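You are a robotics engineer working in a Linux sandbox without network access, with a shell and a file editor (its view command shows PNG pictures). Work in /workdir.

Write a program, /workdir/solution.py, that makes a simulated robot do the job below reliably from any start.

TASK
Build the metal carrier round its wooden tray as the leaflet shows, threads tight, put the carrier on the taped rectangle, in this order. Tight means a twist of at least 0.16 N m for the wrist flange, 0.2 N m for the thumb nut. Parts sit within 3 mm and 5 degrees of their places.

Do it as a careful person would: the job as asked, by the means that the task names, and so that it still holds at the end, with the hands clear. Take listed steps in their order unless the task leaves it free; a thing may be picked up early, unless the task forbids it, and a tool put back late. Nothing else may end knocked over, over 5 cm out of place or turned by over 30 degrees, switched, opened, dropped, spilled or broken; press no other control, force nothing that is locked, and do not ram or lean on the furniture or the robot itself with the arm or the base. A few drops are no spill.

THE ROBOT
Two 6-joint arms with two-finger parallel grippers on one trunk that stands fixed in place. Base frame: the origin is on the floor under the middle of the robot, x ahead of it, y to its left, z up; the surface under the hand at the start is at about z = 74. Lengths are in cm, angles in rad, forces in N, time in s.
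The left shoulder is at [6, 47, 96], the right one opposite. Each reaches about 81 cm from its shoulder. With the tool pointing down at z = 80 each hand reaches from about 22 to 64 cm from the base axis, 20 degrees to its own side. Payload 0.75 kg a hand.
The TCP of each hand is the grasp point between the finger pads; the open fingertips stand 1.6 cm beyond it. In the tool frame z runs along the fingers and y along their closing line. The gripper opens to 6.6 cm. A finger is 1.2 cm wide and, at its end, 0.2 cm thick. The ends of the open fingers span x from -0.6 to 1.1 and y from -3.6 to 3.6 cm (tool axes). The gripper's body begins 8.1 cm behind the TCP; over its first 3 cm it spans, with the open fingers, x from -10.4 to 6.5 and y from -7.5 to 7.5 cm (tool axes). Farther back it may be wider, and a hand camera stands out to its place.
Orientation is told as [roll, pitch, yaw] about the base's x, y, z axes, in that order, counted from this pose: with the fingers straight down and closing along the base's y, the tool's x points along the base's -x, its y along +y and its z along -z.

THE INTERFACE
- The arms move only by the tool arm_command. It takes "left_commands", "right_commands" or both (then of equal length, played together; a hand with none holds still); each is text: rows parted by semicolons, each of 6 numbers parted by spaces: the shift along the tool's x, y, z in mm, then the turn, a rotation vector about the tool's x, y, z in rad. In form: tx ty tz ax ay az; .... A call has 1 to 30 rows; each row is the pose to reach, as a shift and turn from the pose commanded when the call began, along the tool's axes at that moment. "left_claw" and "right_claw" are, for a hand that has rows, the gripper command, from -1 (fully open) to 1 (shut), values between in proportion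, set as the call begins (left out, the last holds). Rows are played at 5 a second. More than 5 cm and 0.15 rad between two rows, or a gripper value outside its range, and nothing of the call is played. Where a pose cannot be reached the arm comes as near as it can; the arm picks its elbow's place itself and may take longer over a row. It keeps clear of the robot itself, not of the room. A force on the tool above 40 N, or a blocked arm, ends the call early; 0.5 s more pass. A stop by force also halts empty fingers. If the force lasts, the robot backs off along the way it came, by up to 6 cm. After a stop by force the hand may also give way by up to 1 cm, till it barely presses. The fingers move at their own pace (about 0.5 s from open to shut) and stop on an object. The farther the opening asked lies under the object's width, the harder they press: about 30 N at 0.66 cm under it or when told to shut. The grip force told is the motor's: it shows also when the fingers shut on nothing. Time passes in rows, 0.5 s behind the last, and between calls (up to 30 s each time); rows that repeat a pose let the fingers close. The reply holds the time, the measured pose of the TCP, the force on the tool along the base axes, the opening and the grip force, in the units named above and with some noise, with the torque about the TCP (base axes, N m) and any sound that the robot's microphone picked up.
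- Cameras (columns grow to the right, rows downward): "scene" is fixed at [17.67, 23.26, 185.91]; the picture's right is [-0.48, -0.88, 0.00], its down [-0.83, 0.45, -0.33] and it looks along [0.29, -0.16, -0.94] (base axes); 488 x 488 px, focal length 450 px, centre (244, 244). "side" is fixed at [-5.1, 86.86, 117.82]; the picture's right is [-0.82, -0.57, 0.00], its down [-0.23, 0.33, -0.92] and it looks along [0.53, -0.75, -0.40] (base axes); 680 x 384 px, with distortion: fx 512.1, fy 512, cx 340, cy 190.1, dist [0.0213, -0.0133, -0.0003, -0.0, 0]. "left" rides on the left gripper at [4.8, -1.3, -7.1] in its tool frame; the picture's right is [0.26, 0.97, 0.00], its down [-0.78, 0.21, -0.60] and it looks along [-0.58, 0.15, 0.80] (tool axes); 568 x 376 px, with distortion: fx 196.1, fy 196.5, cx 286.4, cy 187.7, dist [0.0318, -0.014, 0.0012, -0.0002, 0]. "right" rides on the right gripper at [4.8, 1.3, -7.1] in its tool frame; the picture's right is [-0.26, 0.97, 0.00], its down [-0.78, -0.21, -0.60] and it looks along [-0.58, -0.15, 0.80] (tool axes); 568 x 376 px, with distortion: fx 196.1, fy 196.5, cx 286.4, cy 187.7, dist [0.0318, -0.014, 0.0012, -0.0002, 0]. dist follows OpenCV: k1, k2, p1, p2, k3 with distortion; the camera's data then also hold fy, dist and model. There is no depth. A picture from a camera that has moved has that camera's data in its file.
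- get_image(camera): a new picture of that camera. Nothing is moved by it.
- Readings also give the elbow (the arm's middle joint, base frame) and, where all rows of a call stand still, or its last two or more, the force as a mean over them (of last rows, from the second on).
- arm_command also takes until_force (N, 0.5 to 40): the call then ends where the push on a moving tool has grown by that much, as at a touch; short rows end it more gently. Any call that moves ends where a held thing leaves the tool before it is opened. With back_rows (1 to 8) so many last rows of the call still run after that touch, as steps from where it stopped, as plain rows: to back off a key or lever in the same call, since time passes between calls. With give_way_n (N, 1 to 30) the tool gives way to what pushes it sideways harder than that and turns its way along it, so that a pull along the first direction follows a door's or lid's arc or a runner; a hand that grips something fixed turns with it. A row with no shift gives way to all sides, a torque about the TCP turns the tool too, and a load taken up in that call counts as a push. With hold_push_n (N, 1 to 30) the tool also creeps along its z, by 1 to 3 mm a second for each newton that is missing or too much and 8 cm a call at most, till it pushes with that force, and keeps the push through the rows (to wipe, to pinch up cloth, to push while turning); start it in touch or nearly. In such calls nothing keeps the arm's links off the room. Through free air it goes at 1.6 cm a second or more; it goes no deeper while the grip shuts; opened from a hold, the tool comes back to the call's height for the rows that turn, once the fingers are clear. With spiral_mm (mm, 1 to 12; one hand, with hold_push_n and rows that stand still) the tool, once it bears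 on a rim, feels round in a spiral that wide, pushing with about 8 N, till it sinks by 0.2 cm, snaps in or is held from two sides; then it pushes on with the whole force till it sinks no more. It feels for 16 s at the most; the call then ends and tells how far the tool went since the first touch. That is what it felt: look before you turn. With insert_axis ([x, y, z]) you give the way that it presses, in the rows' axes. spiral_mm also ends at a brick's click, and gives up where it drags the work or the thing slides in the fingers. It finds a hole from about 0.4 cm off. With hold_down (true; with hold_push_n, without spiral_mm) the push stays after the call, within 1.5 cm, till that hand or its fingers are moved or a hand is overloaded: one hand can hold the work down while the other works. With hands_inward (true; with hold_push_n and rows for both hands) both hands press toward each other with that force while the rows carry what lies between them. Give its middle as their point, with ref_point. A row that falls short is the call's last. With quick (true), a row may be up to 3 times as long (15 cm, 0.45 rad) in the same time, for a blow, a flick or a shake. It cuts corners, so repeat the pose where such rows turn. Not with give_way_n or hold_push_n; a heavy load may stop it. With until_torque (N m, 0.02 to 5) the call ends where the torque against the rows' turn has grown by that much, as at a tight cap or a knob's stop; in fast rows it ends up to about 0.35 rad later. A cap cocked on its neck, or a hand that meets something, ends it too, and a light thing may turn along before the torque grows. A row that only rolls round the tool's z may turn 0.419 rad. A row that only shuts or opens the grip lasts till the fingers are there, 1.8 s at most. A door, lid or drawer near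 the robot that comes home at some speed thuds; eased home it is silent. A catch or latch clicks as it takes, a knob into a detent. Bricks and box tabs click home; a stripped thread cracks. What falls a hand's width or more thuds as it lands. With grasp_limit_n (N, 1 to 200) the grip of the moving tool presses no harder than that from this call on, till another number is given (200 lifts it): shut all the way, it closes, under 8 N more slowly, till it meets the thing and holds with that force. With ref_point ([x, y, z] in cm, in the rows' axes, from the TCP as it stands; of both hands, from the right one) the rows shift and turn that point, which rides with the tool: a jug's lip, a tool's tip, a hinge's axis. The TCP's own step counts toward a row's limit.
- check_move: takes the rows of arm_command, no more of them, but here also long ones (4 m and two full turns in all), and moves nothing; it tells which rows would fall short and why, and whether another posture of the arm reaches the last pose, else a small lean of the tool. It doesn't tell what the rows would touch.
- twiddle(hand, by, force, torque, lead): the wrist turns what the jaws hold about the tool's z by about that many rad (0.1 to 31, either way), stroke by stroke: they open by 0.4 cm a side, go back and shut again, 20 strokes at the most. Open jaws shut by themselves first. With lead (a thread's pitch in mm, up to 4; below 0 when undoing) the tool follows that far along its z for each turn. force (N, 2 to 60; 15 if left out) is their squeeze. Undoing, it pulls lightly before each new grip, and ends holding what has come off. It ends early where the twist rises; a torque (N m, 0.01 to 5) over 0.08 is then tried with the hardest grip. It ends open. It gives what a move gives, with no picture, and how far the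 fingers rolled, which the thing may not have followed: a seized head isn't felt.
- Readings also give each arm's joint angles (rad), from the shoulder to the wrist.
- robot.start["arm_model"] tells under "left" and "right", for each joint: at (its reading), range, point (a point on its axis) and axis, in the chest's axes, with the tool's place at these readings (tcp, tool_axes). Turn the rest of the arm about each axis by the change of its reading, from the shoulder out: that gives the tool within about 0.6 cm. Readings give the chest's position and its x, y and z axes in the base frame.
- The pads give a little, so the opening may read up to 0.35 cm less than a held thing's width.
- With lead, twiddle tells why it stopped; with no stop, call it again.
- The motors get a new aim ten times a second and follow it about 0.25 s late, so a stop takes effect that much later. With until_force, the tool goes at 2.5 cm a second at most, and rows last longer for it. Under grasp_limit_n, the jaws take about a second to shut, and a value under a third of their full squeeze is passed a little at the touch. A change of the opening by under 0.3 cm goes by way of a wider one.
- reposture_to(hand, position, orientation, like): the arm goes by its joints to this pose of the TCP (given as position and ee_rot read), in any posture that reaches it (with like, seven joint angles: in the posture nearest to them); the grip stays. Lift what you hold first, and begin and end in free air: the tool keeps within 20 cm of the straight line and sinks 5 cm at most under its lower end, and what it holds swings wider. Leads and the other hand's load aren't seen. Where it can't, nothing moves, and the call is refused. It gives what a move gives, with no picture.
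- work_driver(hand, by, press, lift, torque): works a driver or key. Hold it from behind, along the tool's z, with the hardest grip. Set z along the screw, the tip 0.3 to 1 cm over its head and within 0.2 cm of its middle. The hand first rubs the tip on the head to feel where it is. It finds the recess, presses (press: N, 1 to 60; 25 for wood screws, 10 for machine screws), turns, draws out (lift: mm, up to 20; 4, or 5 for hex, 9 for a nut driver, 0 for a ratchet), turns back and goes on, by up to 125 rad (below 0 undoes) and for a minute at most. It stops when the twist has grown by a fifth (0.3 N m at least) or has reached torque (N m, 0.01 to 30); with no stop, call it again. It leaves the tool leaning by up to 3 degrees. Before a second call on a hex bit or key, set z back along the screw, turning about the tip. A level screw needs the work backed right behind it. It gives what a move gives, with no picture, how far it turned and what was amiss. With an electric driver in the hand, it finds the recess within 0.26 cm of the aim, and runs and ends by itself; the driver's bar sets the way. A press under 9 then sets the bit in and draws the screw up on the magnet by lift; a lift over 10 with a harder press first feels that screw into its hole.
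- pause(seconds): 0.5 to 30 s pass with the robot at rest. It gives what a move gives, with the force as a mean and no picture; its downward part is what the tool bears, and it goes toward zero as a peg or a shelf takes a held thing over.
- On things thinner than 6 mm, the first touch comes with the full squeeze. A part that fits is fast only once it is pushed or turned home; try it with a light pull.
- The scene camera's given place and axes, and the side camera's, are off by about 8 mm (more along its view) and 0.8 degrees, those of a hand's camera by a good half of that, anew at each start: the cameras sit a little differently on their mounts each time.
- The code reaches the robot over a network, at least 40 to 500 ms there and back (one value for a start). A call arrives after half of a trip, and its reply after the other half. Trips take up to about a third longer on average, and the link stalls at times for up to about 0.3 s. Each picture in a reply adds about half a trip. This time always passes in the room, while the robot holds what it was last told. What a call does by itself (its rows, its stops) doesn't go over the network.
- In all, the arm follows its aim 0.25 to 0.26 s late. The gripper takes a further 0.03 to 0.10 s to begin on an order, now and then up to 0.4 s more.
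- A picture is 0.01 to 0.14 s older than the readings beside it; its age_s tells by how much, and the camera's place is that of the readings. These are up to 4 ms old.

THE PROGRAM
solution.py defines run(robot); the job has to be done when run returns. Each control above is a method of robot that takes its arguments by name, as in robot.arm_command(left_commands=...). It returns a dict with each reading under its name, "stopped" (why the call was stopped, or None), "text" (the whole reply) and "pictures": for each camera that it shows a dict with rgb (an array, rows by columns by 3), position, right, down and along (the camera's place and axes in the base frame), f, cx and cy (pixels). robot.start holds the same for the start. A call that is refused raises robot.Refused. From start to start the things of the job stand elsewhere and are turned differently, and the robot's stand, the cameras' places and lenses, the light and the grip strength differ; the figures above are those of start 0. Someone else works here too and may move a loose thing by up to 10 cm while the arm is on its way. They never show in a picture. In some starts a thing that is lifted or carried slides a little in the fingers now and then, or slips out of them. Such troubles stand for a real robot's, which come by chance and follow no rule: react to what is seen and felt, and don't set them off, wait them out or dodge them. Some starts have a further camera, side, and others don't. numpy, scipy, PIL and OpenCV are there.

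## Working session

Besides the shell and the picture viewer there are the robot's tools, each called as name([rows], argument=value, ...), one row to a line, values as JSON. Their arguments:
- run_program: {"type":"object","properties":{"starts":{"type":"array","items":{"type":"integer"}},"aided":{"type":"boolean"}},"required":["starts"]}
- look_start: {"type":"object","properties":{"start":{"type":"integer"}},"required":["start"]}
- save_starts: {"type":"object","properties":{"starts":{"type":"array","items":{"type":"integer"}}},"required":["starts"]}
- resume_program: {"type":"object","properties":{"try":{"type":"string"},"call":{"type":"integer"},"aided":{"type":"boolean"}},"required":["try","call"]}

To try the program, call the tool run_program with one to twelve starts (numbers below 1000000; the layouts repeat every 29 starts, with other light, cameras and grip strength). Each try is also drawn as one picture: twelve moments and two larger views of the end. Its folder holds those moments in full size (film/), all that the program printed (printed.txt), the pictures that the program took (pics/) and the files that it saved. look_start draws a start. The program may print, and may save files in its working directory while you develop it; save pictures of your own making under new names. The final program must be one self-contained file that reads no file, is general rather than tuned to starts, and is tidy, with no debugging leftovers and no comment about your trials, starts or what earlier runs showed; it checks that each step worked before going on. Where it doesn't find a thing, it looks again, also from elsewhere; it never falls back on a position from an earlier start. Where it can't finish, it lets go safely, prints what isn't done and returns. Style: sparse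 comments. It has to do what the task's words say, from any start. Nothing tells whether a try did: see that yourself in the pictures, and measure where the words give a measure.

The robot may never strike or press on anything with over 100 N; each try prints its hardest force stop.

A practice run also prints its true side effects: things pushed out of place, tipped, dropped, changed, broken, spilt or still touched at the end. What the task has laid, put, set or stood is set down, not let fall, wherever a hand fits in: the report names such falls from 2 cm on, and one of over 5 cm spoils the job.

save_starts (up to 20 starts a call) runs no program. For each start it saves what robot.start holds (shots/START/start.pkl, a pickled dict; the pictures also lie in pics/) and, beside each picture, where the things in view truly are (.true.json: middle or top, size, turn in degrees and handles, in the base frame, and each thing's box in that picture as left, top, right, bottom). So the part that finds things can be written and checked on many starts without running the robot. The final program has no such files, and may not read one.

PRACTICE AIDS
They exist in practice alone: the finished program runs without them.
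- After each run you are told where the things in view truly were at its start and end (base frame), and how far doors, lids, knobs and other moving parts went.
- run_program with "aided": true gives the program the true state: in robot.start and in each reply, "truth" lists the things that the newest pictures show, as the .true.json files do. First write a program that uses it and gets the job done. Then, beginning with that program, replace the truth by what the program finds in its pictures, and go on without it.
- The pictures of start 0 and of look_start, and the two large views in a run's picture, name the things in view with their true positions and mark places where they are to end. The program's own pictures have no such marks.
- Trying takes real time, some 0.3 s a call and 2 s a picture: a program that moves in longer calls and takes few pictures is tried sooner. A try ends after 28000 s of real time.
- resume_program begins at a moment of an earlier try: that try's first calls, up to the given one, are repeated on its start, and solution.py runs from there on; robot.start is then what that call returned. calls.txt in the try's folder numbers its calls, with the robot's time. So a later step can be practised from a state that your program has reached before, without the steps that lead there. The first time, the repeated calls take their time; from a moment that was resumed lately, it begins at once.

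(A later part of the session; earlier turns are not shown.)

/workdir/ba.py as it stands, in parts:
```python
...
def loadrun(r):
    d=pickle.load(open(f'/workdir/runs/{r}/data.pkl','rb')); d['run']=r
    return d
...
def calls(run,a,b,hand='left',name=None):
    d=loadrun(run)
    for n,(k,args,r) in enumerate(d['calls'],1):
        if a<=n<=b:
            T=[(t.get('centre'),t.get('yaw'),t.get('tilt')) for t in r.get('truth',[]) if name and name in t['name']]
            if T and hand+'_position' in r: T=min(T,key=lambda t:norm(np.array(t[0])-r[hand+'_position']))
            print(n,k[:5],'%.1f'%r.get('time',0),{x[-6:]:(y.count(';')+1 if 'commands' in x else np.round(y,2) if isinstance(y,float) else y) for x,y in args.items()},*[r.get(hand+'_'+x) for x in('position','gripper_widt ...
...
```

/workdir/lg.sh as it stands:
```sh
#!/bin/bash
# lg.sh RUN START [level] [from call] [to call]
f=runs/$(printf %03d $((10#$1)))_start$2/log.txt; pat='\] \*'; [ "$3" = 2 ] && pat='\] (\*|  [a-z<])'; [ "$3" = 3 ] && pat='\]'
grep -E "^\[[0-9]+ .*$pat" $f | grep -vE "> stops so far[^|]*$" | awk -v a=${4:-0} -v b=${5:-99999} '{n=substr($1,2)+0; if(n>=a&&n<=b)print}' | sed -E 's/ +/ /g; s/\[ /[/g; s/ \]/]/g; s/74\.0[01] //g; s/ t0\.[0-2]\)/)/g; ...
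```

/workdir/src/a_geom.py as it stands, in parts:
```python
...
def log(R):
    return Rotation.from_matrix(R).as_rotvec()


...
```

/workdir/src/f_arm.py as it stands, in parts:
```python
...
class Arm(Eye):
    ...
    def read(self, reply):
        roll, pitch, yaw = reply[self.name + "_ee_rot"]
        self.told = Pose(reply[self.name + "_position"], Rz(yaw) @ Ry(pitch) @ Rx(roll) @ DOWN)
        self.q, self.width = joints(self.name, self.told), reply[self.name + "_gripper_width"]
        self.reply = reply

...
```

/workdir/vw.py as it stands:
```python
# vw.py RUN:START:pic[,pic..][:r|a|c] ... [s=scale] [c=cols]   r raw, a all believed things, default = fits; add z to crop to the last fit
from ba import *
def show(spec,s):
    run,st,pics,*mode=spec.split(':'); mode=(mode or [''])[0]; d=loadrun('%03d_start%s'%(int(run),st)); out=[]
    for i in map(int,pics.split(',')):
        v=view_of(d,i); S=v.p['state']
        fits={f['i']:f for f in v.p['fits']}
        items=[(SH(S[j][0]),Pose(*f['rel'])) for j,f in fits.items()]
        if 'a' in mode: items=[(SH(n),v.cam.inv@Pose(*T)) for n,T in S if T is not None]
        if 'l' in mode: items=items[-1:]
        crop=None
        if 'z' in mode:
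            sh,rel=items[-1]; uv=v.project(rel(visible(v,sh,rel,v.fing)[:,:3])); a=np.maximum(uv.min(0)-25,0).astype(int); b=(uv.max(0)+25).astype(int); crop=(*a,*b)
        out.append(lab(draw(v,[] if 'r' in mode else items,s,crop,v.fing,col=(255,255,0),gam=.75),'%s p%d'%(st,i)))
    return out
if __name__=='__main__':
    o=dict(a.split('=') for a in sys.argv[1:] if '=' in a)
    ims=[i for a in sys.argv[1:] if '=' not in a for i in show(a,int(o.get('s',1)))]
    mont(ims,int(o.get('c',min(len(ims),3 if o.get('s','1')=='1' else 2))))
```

```bash
cd /workdir && for s in 1 3 14 23 33 37; do echo "== $s"; W=200 ./lg.sh 9 $s 2 | grep -E "take left plate|taken.*t[0-9]+$|installed plate|TROUBLE the plate|STEP [56]" | awk '/STEP 5/{f=1} f{print} /STEP 6/{f=0}' | head -14; done
```

```text
== 1
[258 566s p77] * STEP 5 the side plates
[258 566s p77] * take left plate (66.39 43.45 75.00 y148.3) lean30 skew0 cost3.4
[268 589s p80] taken w0.34 F[-1. -0. -9.] inhand [0.35 -0.01 -0.05|-0.0 0.5 -0.1] T[25.15 -25.25 8.5] y-111 t0
[368 797s p108] * TROUBLE the plate does not go into its place lay<install<persist
[395 841s p118] * installed plate [0.03 -0.01 0.06|-0.2 -0.0 -0.1] T[-8.1 0.07 7.9] y-180 t0
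[395 841s p118] * take left plate (70.77 41.11 75.00 y148.1) lean30 skew18 cost11.3
[408 873s p120] taken w0.33 F[-2. 0. -2.] inhand [-0.42 -0.10 -0.17|0.3 -1.9 -0.2] T[23.8 -27.25 11.7] y-111 t18
[502 1060s p150] * TROUBLE the plate does not go into its place lay<install<persist
[590 1225s p186] * TROUBLE the plate does not go into its place lay<install<persist
[672 1374s p214] * installed plate [-0.03 0.03 0.15|-0.3 -0.0 0.2] T[8.12 -0.04 7.9] y-180 t0
[672 1374s p214] * STEP 6 the head
== 3
[232 406s p70] * STEP 5 the side plates
[232 406s p70] * take left plate (52.82 32.82 75.00 y6.9) lean-15 skew0 cost0.7
[239 420s p72] taken w0.34 F[-2. -1. -9.] inhand [0.10 0.05 -0.05|-0.3 0.1 0.2] T[-26.98 -4.69 8.5] y146 t0
[274 465s p84] * installed plate [-0.00 0.04 -0.03|-0.0 -0.2 -0.1] T[-8.09 0.08 7.9] y-180 t0
[274 465s p84] * take left plate (57.83 33.45 75.00 y6.8) lean-15 skew0 cost1.0
[284 484s p86] taken w0.36 F[-2. 0. -9.] inhand [0.31 -0.15 0.06|0.5 0.7 -0.1] T[-26.97 -4.83 11.2] y147 t0
[313 525s p94] * installed plate [-0.03 0.08 0.02|0.1 1.5 -0.0] T[8.31 0.03 7.9] y-180 t2
[313 525s p94] * STEP 6 the head
== 14
[219 397s p60] * STEP 5 the side plates
[219 397s p60] * take left plate (54.17 30.51 75.00 y10.5) lean0 skew0 cost0.6
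[228 415s p62] taken w0.35 F[0. -0. -9.] inhand [-0.10 0.02 0.05|-0.2 -0.3 -0.1] T[-19.3 20.06 8.5] y110 t0
[250 447s p70] * installed plate [0.21 -0.05 0.12|0.2 2.1 0.4] T[-7.85 0.05 7.9] y0 t2
[250 447s p70] * take left plate (59.11 31.56 75.00 y10.4) lean15 skew0 cost1.2
[259 466s p72] taken w0.36 F[2. 0. -9.] inhand [0.11 -0.05 0.15|0.1 -0.3 -0.2] T[-19.61 20.11 11.4] y110 t1
[303 540s p86] * installed plate [-0.02 -0.16 0.08|-0.9 1.6 0.1] T[8.31 -0.05 7.9] y-180 t2
[303 540s p86] * STEP 6 the head
== 23
== 33
[212 372s p62] * STEP 5 the side plates
[212 372s p62] * take left plate (60.08 43.07 75.00 y12.5) lean15 skew0 cost1.3
[220 388s p64] taken w0.37 F[-1. 1. -9.] inhand [-0.09 -0.14 0.08|0.5 -0.1 -0.0] T[-23.5 22.92 8.5] y106 t0
[243 420s p72] * installed plate [0.02 0.04 0.02|0.3 -0.2 -0.0] T[-8.07 0.04 7.9] y0 t0
[243 420s p72] * take left plate (65.06 44.02 75.00 y12.4) lean45 skew0 cost6.6
[253 443s p74] taken w0.35 F[-3. -2. -9.] inhand [0.17 -0.11 -0.05|0.4 0.3 0.0] T[-23.6 22.81 11.2] y106 t1
[283 490s p82] * installed plate [0.00 -0.07 0.09|0.1 1.6 -0.1] T[8.37 -0.01 7.9] y-180 t2
[283 490s p82] * STEP 6 the head
== 37
[255 545s p75] * STEP 5 the side plates
[255 545s p75] * take left plate (58.45 36.09 75.00 y163.1) lean0 skew0 cost1.6
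[264 564s p78] taken w0.35 F[-3. 1. -8.] inhand [-0.20 -0.19 0.22|0.2 -0.7 -0.5] T[17.9 -23.52 10.] y-108 t0
[340 722s p102] * TROUBLE the plate does not go into its place lay<install<persist
[417 874s p128] * TROUBLE the plate does not go into its place lay<install<persist
[502 1037s p160] * TROUBLE the plate does not go into its place lay<install<persist
[589 1209s p192] * TROUBLE the plate does not go into its place lay<install<persist
[676 1380s p224] * TROUBLE the plate does not go into its place lay<install<persist
```

```bash
cd /workdir && python - <<'E'
from ba import *
d=loadrun('009_start37')
for n,(k,a,r) in enumerate(d['calls'],1):
    if 259<=n<=285:
        T=[(t.get('centre'),t.get('yaw'),t.get('tilt')) for t in r.get('truth',[]) if 'plate' in t['name']]
        print(n,k[:4],a.get('camera',''),r.get('left_position'),r.get('left_gripper_width'),r.get('left_finger_force'),r.get('left_force'),T)
E
W=170 ./lg.sh 9 37 3 262 290 | grep -v "carrier sh" | head -40
```

```text
259 get_ left None None None None [([59.2, 35.8, 82.5], -17.0, 0), ([63.9, 34.3, 82.5], -17.0, 0)]
260 arm_  [58.39, 33.34, 92.13] 2.28 0.2 [-20.7, 5.2, -4.0] [([59.2, 35.8, 82.5], -17.0, 0), ([63.9, 34.3, 82.5], -17.0, 0)]
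261 arm_  [58.38, 33.38, 89.88] 2.28 0.0 [-3.6, 0.2, 2.3] [([59.2, 35.8, 82.5], -17.0, 0), ([63.9, 34.3, 82.5], -17.0, 0)]
262 arm_  [58.37, 33.38, 89.86] 0.35 32.9 [-3.2, 0.5, 0.1] [([59.1, 35.8, 82.5], -17.0, 0), ([63.9, 34.3, 82.5], -17.0, 0)]
263 arm_  [58.4, 33.37, 92.83] 0.35 33.0 [-3.4, 1.3, -8.4] [([59.2, 35.7, 83.9], -17.0, 0), ([63.9, 34.3, 82.5], -17.0, 0)]
264 get_ left None None None None [([59.2, 35.7, 84.0], -17.0, 0), ([63.9, 34.3, 82.5], -17.0, 0)]
265 arm_  [33.58, 8.51, 92.92] 0.35 33.6 [-1.0, 2.8, 1.1] [([36.4, 9.1, 84.0], -90.0, 1), ([63.9, 34.1, 82.5], -21.0, 0)]
266 arm_  [33.54, 8.49, 92.9] 0.35 32.7 [-1.0, 3.1, 0.9] [([36.4, 9.0, 84.0], -90.0, 1), ([63.9, 34.1, 82.5], -21.0, 0)]
267 arm_  [33.42, 8.48, 92.84] 0.35 33.0 [-0.8, 0.8, 3.8] [([36.3, 9.0, 84.0], -90.0, 1), ([63.9, 34.1, 82.5], -21.0, 0)]
268 get_ right None None None None [([36.3, 9.0, 84.0], -90.0, 2), ([63.9, 34.1, 82.5], -21.0, 0)]
269 get_ left None None None None [([36.3, 9.0, 83.9], -90.0, 2), ([63.9, 34.1, 82.5], -21.0, 0)]
270 arm_  [33.53, 8.45, 92.52] 0.35 33.1 [8.6, -13.4, 2.6] [([36.7, 9.0, 83.7], -90.0, 4), ([63.9, 34.1, 82.5], -21.0, 0)]
271 get_ right None None None None [([36.7, 9.0, 83.7], -90.0, 4), ([63.9, 34.1, 82.5], -21.0, 0)]
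272 get_ left None None None None [([36.7, 9.0, 83.7], -90.0, 4), ([63.9, 34.1, 82.5], -21.0, 0)]
273 arm_  [33.32, 8.59, 93.32] 0.35 32.5 [-1.4, -0.4, -9.7] [([36.1, 9.1, 84.4], -89.0, 1), ([63.9, 34.1, 82.5], -21.0, 0)]
274 arm_  [33.46, 8.63, 92.8] 0.35 32.8 [1.3, -3.1, 5.4] [([36.2, 9.1, 83.9], -89.0, 1), ([63.9, 34.1, 82.5], -21.0, 0)]
275 get_ right None None None None [([36.2, 9.1, 83.9], -89.0, 1), ([63.9, 34.1, 82.5], -21.0, 0)]
276 get_ left None None None None [([36.2, 9.1, 83.8], -89.0, 1), ([63.9, 34.1, 82.5], -21.0, 0)]
277 arm_  [33.39, 8.82, 92.77] 0.35 32.8 [3.2, -4.7, -5.9] [([36.1, 9.3, 83.8], -89.0, 0), ([63.9, 34.1, 82.5], -21.0, 0)]
278 arm_  [33.33, 8.48, 93.55] 0.35 32.8 [0.6, 0.9, -7.2] [([36.1, 8.8, 84.6], -89.0, 0), ([63.9, 34.1, 82.5], -21.0, 0)]
279 arm_  [33.44, 8.56, 93.06] 0.35 33.1 [2.4, -3.4, 5.1] [([36.1, 8.9, 84.1], -89.0, 1), ([63.9, 34.1, 82.5], -21.0, 0)]
280 arm_  [33.47, 8.14, 93.02] 0.35 33.0 [4.1, -7.7, 16.6] [([36.1, 8.7, 84.1], -89.0, 1), ([63.9, 34.1, 82.5], -21.0, 0)]
281 arm_  [33.65, 8.27, 93.03] 0.35 33.3 [11.1, -11.9, 4.7] [([36.3, 8.7, 84.1], -89.0, 0), ([63.9, 34.1, 82.5], -21.0, 0)]
282 arm_  [33.61, 8.37, 93.03] 0.35 33.0 [9.7, -10.9, 4.7] [([36.3, 8.8, 84.1], -89.0, 0), ([63.9, 34.1, 82.5], -21.0, 0)]
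283 arm_  [33.58, 8.29, 93.61] 0.35 33.2 [-1.2, 0.5, -9.7] [([36.3, 8.6, 84.7], -89.0, 1), ([63.9, 34.1, 82.5], -21.0, 0)]
284 get_ right None None None None [([36.3, 8.5, 84.7], -89.0, 1), ([63.9, 34.1, 82.5], -21.0, 0)]
285 get_ left None None None None [([36.3, 8.5, 84.7], -89.0, 1), ([63.9, 34.1, 82.5], -21.0, 0)]
[264 564s p78] 77 left plate sh0.85 ti1.00 pa0.48 off3.9 d [-0.33 -0.11 -0.42] [-0.8 0.3 0.5]
[264 564s p78] taken w0.35 F[-3. 1. -8.] inhand [-0.20 -0.19 0.22|0.2 -0.7 -0.5] T[17.9 -23.52 10.] y-108 t0
[269 575s p80] 78 right plate sh0.64 ti0.00 pa0.87 off3.5 d [0.36 -0.74 -0.02] [-2.8 -1.3 0.8]
[269 575s p80] 78 right plate sh0.53 ti0.95 pa0.87 off2.8 d [-1.38 -1.13 -0.71] [-3.6 6.4 -2.9]
[269 575s p80] 79 left plate sh0.83 ti1.00 pa0.48 off2.4 d [-0.11 0.13 -0.29] [0. 0.6 -0.5]
[269 575s p80] sight plate [-0.13 0.15 3.24|0.5 -0.3 -0.5] w0.35 F[-1. 3. 1.] T[-8.39 -0.15 9.9] y179 t2
[272 579s p82] 80 right plate sh0.75 ti0.00 pa0.90 off5.1 d [0.65 -0.15 -0.68] [0.2 -2. 0.]
[272 579s p82] 80 right plate sh0.92 ti0.69 pa0.88 off3.1 d [0.83 0.2 -1.07] [1.5 -2.8 0.1]
[272 579s p82] 81 left plate sh0.86 ti1.00 pa0.51 off1.5 d [-0.13 0.1 -0.03] [-0. 0.5 -0.5]
[272 579s p82] sight plate [-0.17 -0.84 2.46|-3.0 -0.8 -0.4] w0.35 F[9. -13. 3.] T[-8.4 -0.55 9.7] y179 t4
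[276 586s p84] 82 right plate sh0.83 ti0.05 pa0.85 off4.0 d [0.04 -0.09 -0.59] [0.4 -0.1 0.4]
[276 586s p84] 83 left plate sh0.86 ti1.00 pa0.51 off1.9 d [0.02 0.18 -0.06] [0.2 -0.1 -0.3]
[276 586s p84] sight plate [-0.12 -0.02 2.33|-0.3 -0.3 -0.1] w0.35 F[1. -3. 5.] T[-8.29 -0.06 9.8] y-180 t1
[277 589s p84] settle False 1 [-0.04 0.29 -0.29|0.6 0.3 0.1]
[279 594s p84] settle True 0 [0.01 0.03 -0.01|-0.1 0.2 0.1]
[279 594s p84] aligned [-0.01 0.04 2.53|0.2 0.1 0.1]
[282 604s p84] lower False calls 3 [0.17 -0.16 2.50|-1.1 -0.9 0.1] w0.35 F[10. -11. 5.]
[285 607s p86] 84 right plate sh0.87 ti0.35 pa0.89 off2.8 d [-0.23 -0.12 -0.45] [0.1 0.9 -0.]
[285 607s p86] 85 left plate sh0.89 ti1.00 pa0.51 off1.0 d [0.13 0.1 -0.] [0.1 -0.6 0.1]
[285 607s p86] sight plate [-0.89 -0.14 3.04|-0.1 1.2 -0.1] w0.35 F[-1. 0. -10.] T[-8.89 -0.14 10.7] y-180 t1
[289 613s p88] 86 right plate sh0.88 ti0.40 pa0.89 off1.7 d [-0.06 -0.14 -0.21] [-0.1 0.4 0.3]
[289 613s p88] 87 left plate sh0.89 ti1.00 pa0.51 off1.0 d [0.05 0.08 -0.02] [0. -0.3 -0.2]
[289 613s p88] sight plate [-0.28 0.13 2.41|0.4 0.1 0.0] w0.35 F[2. -2. 3.] T[-8.39 0.05 10.2] y-180 t0
[290 616s p88] settle False 1 [0.10 0.02 -0.06|0.0 -0.2 -0.0]
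```

```bash
cd /workdir && python vw.py 9:37:77,78,80,90 9:1:81,82 s=1 c=3
```

```text
(no output)
```

View /workdir/v/a.png

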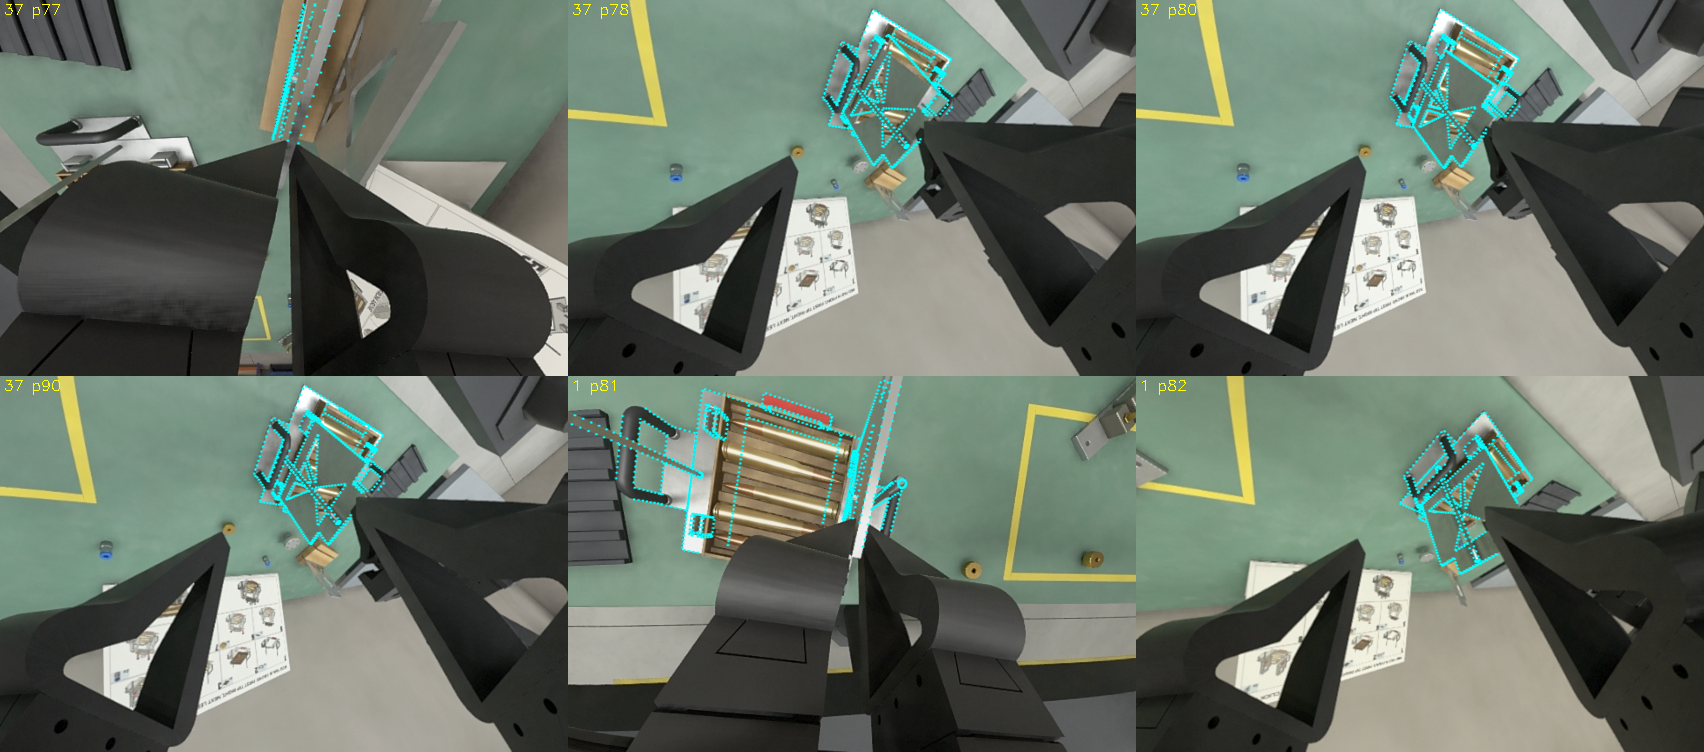

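```bash
cd /workdir && W=130 ./lg.sh 9 1 2 268 470 | grep -E "sight|aligned|lower" | cut -d' ' -f1,4- | head -60
```

```text
[273 sight plate [-0.03 0.28 3.33|0.9 -0.2 0.3] w0.34 F[8. -12. -3.] T[-8.19 0.05 11.4] y-180 t1
[276 sight plate [-0.14 0.51 2.28|0.6 -0.6 0.0] w0.34 F[2. -2. 5.] T[-8.25 0.34 10.3] y-180 t1
[280 sight plate [-0.15 0.53 2.22|0.5 0.1 0.3] w0.34 F[1. -2. 3.] T[-8.17 0.46 10.2] y-180 t0
[284 sight plate [-0.09 0.52 2.23|0.7 -0.2 0.0] w0.34 F[0. -2. 4.] T[-8.17 0.46 10.2] y-180 t1
[295 aligned [0.11 -0.04 2.50|0.0 -0.1 0.4]
[297 lower False calls 2 [0.21 -0.11 2.22|-0.9 -0.6 -0.1] w0.34 F[7. -9. -0.]
[300 sight plate [-0.37 0.18 2.95|0.3 0.7 0.0] w0.34 F[-0. -1. -9.] T[-8.41 0.11 11.] y-180 t1
[303 sight plate [-0.06 0.19 2.32|0.1 -0.1 -0.0] w0.34 F[1. -2. 4.] T[-8.11 0.17 10.3] y-180 t0
[312 aligned [-0.05 0.24 2.33|0.5 -0.0 -0.1]
[314 lower False calls 2 [0.20 -0.04 2.20|-0.6 -0.4 0.2] w0.34 F[8. -10. -0.]
[317 sight plate [-0.26 0.28 2.90|0.4 0.5 0.1] w0.34 F[0. 0. -10.] T[-8.33 0.23 10.9] y-180 t1
[320 sight plate [-0.21 0.26 2.38|0.4 0.2 0.3] w0.34 F[0. -2. 4.] T[-8.23 0.25 10.4] y-180 t0
[329 aligned [-0.10 0.03 2.51|0.1 0.1 -0.2]
[331 lower False calls 2 [0.18 0.03 2.25|-0.8 -0.6 0.4] w0.34 F[7. -11. -1.]
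[334 sight plate [-0.35 0.09 3.03|-0.1 0.7 0.3] w0.34 F[1. -0. -10.] T[-8.31 0.13 11.1] y-180 t1
[337 sight plate [0.09 0.37 2.27|0.5 -0.4 0.1] w0.34 F[0. -1. 3.] T[-8.04 0.28 10.3] y-180 t0
[341 sight plate [-0.03 0.39 2.35|0.5 -0.1 0.3] w0.34 F[0. 0. 4.] T[-8.13 0.27 10.3] y-180 t0
[344 sight plate [0.02 0.23 2.47|0.3 -0.3 -0.2] w0.34 F[2. -4. -8.] T[-8.11 0.17 10.5] y-180 t0
[348 aligned [-0.08 -0.01 2.46|0.0 0.1 -0.1]
[350 lower False calls 2 [0.23 -0.09 2.22|-0.8 -0.6 0.5] w0.34 F[8. -7. -1.]
[353 sight plate [-0.35 0.12 2.89|0.2 0.6 0.5] w0.34 F[2. 1. -10.] T[-8.41 0.11 10.9] y-180 t1
[356 sight plate [0.00 0.27 2.40|0.4 0.1 0.4] w0.34 F[1. -1. 5.] T[-8.02 0.19 10.4] y-180 t0
[365 aligned [0.10 -0.01 2.49|-0.1 -0.3 -0.0]
[367 lower False calls 2 [0.23 0.07 1.95|-0.0 -0.4 0.0] w0.34 F[8. -11. -2.]
[374 sight plate [-0.33 1.33 3.58|4.2 0.4 0.2] w0.34 F[2. 0. -10.] T[-8.33 0.74 11.6] y-180 t5
[378 sight plate [-0.15 0.35 2.36|0.9 -0.0 0.1] w0.34 F[0. -0. 4.] T[-8.23 0.25 10.3] y-180 t1
[381 sight plate [-0.09 0.17 2.43|0.5 -0.1 0.2] w0.34 F[6. -8. -4.] T[-8.19 0.05 10.4] y-180 t0
[384 aligned [-0.04 -0.01 2.54|0.2 0.2 0.0]
[388 lower True calls 4 [0.16 0.02 0.10|0.0 -0.3 0.0] w0.34 F[2. -2. 7.]
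[390 sight plate [-0.03 0.08 -0.05|0.1 -0.3 0.0] w0.34 F[2. -2. 7.] T[-8.1 0.07 7.9] y-180 t0
[413 sight plate [-0.11 0.23 3.44|1.0 -0.1 -0.2] w0.33 F[11. -8. -2.] T[8.02 -0.06 11.3] y-180 t1
[416 sight plate [0.03 0.42 2.36|1.1 -0.2 0.1] w0.33 F[1. -0. 5.] T[8.08 0.16 10.2] y-180 t1
[420 sight plate [-0.15 0.35 2.40|0.3 0.0 0.0] w0.33 F[1. 0. 4.] T[7.97 0.24 10.3] y-180 t0
[423 sight plate [-0.16 0.31 2.33|0.3 0.0 0.2] w0.33 F[-8. 7. -1.] T[7.99 0.14 10.2] y-180 t0
[427 aligned [-0.01 -0.01 2.47|0.1 -0.1 -0.2]
[429 lower False calls 2 [0.20 0.07 1.95|-0.2 -0.5 0.2] w0.33 F[11. -6. -2.]
[432 sight plate [-0.19 1.05 2.86|3.9 0.2 -0.0] w0.33 F[0. 0. -10.] T[7.91 0.53 10.9] y-180 t4
[436 sight plate [-0.16 0.41 2.34|0.7 0.1 0.1] w0.33 F[1. -0. 5.] T[7.97 0.24 10.3] y-180 t1
[439 sight plate [0.02 0.24 2.39|0.2 -0.0 0.3] w0.33 F[9. -7. -3.] T[8.08 0.16 10.4] y-180 t0
[442 aligned [0.01 -0.02 2.49|0.0 -0.1 -0.0]
[444 lower False calls 2 [0.28 -0.10 2.28|-0.6 -1.1 0.0] w0.33 F[10. -6. 1.]
[447 sight plate [-0.44 -0.15 3.15|-0.4 0.5 -0.1] w0.33 F[0. 0. -10.] T[7.73 -0.11 11.2] y-180 t1
[450 sight plate [-0.13 0.34 2.38|0.4 0.0 0.1] w0.33 F[0. -2. 2.] T[7.97 0.24 10.3] y-180 t0
[453 sight plate [-0.16 0.23 2.42|0.2 -0.1 -0.1] w0.33 F[-1. 0. -3.] T[7.87 0.22 10.4] y-180 t0
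[462 aligned [0.06 0.08 2.56|0.0 -0.1 -0.1]
[464 lower False calls 2 [0.13 -0.03 1.97|-0.2 -0.5 0.1] w0.33 F[12. -5. -2.]
[467 sight plate [-0.21 0.90 2.91|3.1 -0.3 -0.0] w0.33 F[1. 0. -10.] T[7.81 0.51 10.9] y-180 t3
```

```bash
cd /workdir && cat > t10.py <<'E'
from ba import *
import re,collections
R=collections.defaultdict(list)
for s in (1,3,10,14,23,33,37):
    d=loadrun('009_start%d'%s); C=d['calls']; L=open('runs/009_start%d/log.txt'%s).read().split('\n')
    name=None
    for l in L:
        m=re.match(r'\[(\d+) .*\* take (\w+) (\w+)',l)
        if m: hand,name=m[2],m[3]
        m=re.match(r'\[(\d+) .*  taken',l)
        if m:
            n=int(m[1])-1
            while not (C[n][0]=='arm_command' and abs(float(C[n][1][hand+'_commands'].split(';')[-1].split()[2]))>10): n-=1
            a,b=C[n-1][2],C[n][2]
            R[name].append((b[hand+'_position'][2]-a[hand+'_position'][2]-3,b[hand+'_force'][2]))
for k,v in R.items(): v=np.array(v); print(k,len(v),np.median(v,0).round(2),v.std(0).round(2))
E
OMP_NUM_THREADS=1 python t10.py; W=200 ./lg.sh 9 10 2 | awk '/STEP 4/{f=1} f{print}' | head -50 | cut -c1-170
```

```text
tray 9 [-0.08 -8.8 ] [0.11 0.62]
cartridge 32 [ 0.  -9.9] [0.07 0.82]
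plate 9 [-0.29 -8.6 ] [0.79 2.22]
head 7 [ -0.58 -11.7 ] [0.19 0.61]
nut 6 [-0.03 -8.05] [0.25 0.74]
coupler 2 [-0.03 -8.5 ] [0.01 0.3 ]
[349 694s p101] * STEP 4 the cartridges
[349 694s p101] * take left cartridge (40.51 39.41 75.37 y-92.3) lean0 skew0 cost0.0
[361 719s p103] taken w1.81 F[-2. 1. -10.] inhand [-0.14 0. 0.15] T[22.19 12.1 4.2] y-57 t91
[363 724s p104] sight cartridge [0.24 0.15 3.35|-0.0 0.7 0.0] w1.81 F[3. -2. 4.] T[-0.23 6.47 5.] y-83 t92
[365 726s p105] sight cartridge [0.21 0.10 2.33|0.0 -0.6 0.4] w1.81 F[2. -2. 4.] T[-0.06 6.57 4.] y-85 t91
[368 731s p105] aligned [-0.05 -0.03 2.24|0.0 0.2 -0.2]
[371 737s p105] lower True calls 3 [0.10 -0.06 0.02|0.0 -0.1 0.1] w1.81 F[-10. 10. 9.]
[372 737s p106] sight cartridge [0.04 0.22 -0.02|-0.0 0.4 0.1] w1.81 F[-10. 10. 9.] T[0.04 6.4 1.7] y-86 t91
[376 742s p107] * installed cartridge [0.07 0.15 0.02|-0.0 0.3 0.7] T[-0.06 6.57 1.7] y-89 t91
[376 742s p107] * take left cartridge (43.95 39.30 75.37 y-92.3) lean0 skew0 cost0.0
[385 759s p109] taken w1.83 F[-0. 1. -9.] inhand [-0.14 -0.01 0.05] T[23.9 9.17 4.4] y-57 t91
[387 765s p110] sight cartridge [0.01 -0.09 3.20|-0.0 -1.1 -0.4] w1.83 F[-10. 12. -0.] T[-0.02 3.3 4.9] y88 t89
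[389 768s p111] sight cartridge [-0.11 -0.03 2.19|0.0 -0.8 0.1] w1.83 F[1. -4. 4.] T[-0.02 3.3 3.9] y92 t91
[389 768s p111] aligned [-0.11 -0.03 2.19|0.0 -0.8 0.1]
[392 773s p111] lower True calls 3 [0.01 0.03 -0.08|0.0 -0.1 -0.0] w1.83 F[2. -2. 8.]
[393 773s p112] sight cartridge [-0.29 -0.11 0.05|-0.0 -1.1 -0.0] w1.83 F[2. -2. 8.] T[0.03 3.21 1.7] y93 t91
[397 778s p113] * TROUBLE the cartridge does not sit right install<persist
[398 780s p113] * take left cartridge (35.86 15.79 75.96 y56.8 t1.5) lean-15 skew0 cost0.2
[405 792s p114] <arm_command> stopped in row 11 (left hand): the held thing left the tool; the commanded pose is now the measured one
[405 792s p114] * TROUBLE the cartridge has slipped out check_hold<take<fetch<install<persist
```

```bash
cd /workdir && W=150 ./lg.sh 9 37 2 | grep -nE "stopped|TROUBLE the f|take left cartr" | head; python - <<'E'
from ba import *
d=loadrun('009_start37')
ns=[n for n,(k,a,r) in enumerate(d['calls'],1) if r.get('stopped') and n<255]
print(ns)
calls('009_start37',ns[0]-8,ns[0]+1,'left','cartridge')
E
```

```text
15:[118 272s p43] * take left cartridge (40.55 43.50 75.37 y-100.2) lean0 skew0 cost0.0
23:[140 316s p49] * take left cartridge (37.24 44.06 75.37 y-100.2) lean0 skew0 cost0.0
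31:[163 362s p55] * take left cartridge (33.92 44.64 75.37 y-100.4) lean-15 skew0 cost0.3
39:[185 409s p61] * take left cartridge (30.57 45.26 75.37 y-100.4) lean0 skew0 cost0.3
47:[206 454s p67] * take left cartridge (27.22 45.87 75.37 y-100.4) lean15 skew0 cost0.3
48:[216 476s p68] <arm_command> stops so far: 1, the hardest at 40 N | stopped in row 1 (left hand): the force on the tool passed its limit at 40 N (the 
49:[216 476s p68] * TROUBLE the fingers miss the cartridge grasp<take<fetch<install<persist
50:[217 478s p68] * take left cartridge (27.24 45.96 75.30 y-100.5) lean15 skew0 cost0.3
51:[229 496s p69] <arm_command> stops so far: 2, the hardest at 40 N | stopped in row 2 (left hand): the force on the tool passed its limit at 40 N (the 
52:[229 496s p69] * TROUBLE the fingers miss the cartridge grasp<take<fetch<install<persist
[216, 229]
208 arm_c 464.6 {'mmands': 4} [28.59, 48.7, 79.18] 2.79 0.1 [3.3, -0.4, 5.2]  ([27.9, 45.8, 75.4], -8.0, 91)
209 get_i 0.0 {'camera': 'left'} None None None None  [([27.9, 45.8, 75.4], -8.0, 91), ([32.9, 17.0, 75.7], 3.0, 91), ([35.8, 17.1, 75.7], -176.0, 91), ([39.5, 17.1, 75.7], 3.0, 91), ([42.6, 17.2, 75.7], -176.0, 91)]
210 arm_c 467.1 {'mmands': 3} [28.68, 48.8, 78.11] 2.79 0.0 [1.4, 1.2, 4.8]  ([27.9, 45.8, 75.4], -8.0, 91)
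211 arm_c 469.2 {'mmands': 6} [28.61, 48.84, 76.6] 2.7 0.0 [1.0, 1.0, 11.2]  ([27.9, 45.8, 75.4], -8.0, 91)
212 arm_c 470.6 {'mmands': 2} [28.64, 48.83, 76.6] 2.79 0.2 [-7.8, -3.4, 13.5]  ([27.9, 45.8, 75.4], -8.0, 91)
213 arm_c 472.1 {'mmands': 2} [28.65, 48.83, 76.59] 2.79 0.2 [-4.5, -0.3, 13.7]  ([27.9, 45.8, 75.4], -8.0, 91)
214 arm_c 473.5 {'mmands': 2} [28.66, 48.82, 76.59] 2.79 0.4 [-1.4, 1.7, 16.8]  ([27.9, 45.8, 75.4], -8.0, 91)
215 arm_c 474.8 {'mmands': 2} [28.7, 48.81, 76.59] 2.79 0.1 [-1.4, 1.5, 15.8]  ([27.9, 45.8, 75.4], -8.0, 91)
216 arm_c 476.0 {'mmands': 5, 'imit_n': 200, 't_claw': np.float64(1.0)} [28.48, 48.82, 76.61] 2.23 2.8 [4.4, 1.0, -1.7] stopped in row 1 (left hand): the force on the tool passed its limit at 40 N (the readings are from after the stop); the commanded pose is now the measured one ([27.8, 45.8, 75.4], -8.0, 91)
217 arm_c 478.4 {'mmands': 7} [28.69, 48.85, 79.29] 1.86 0.0 [-3.2, -1.4, -10.4]  ([27.9, 45.8, 75.4], -9.0, 91)
```

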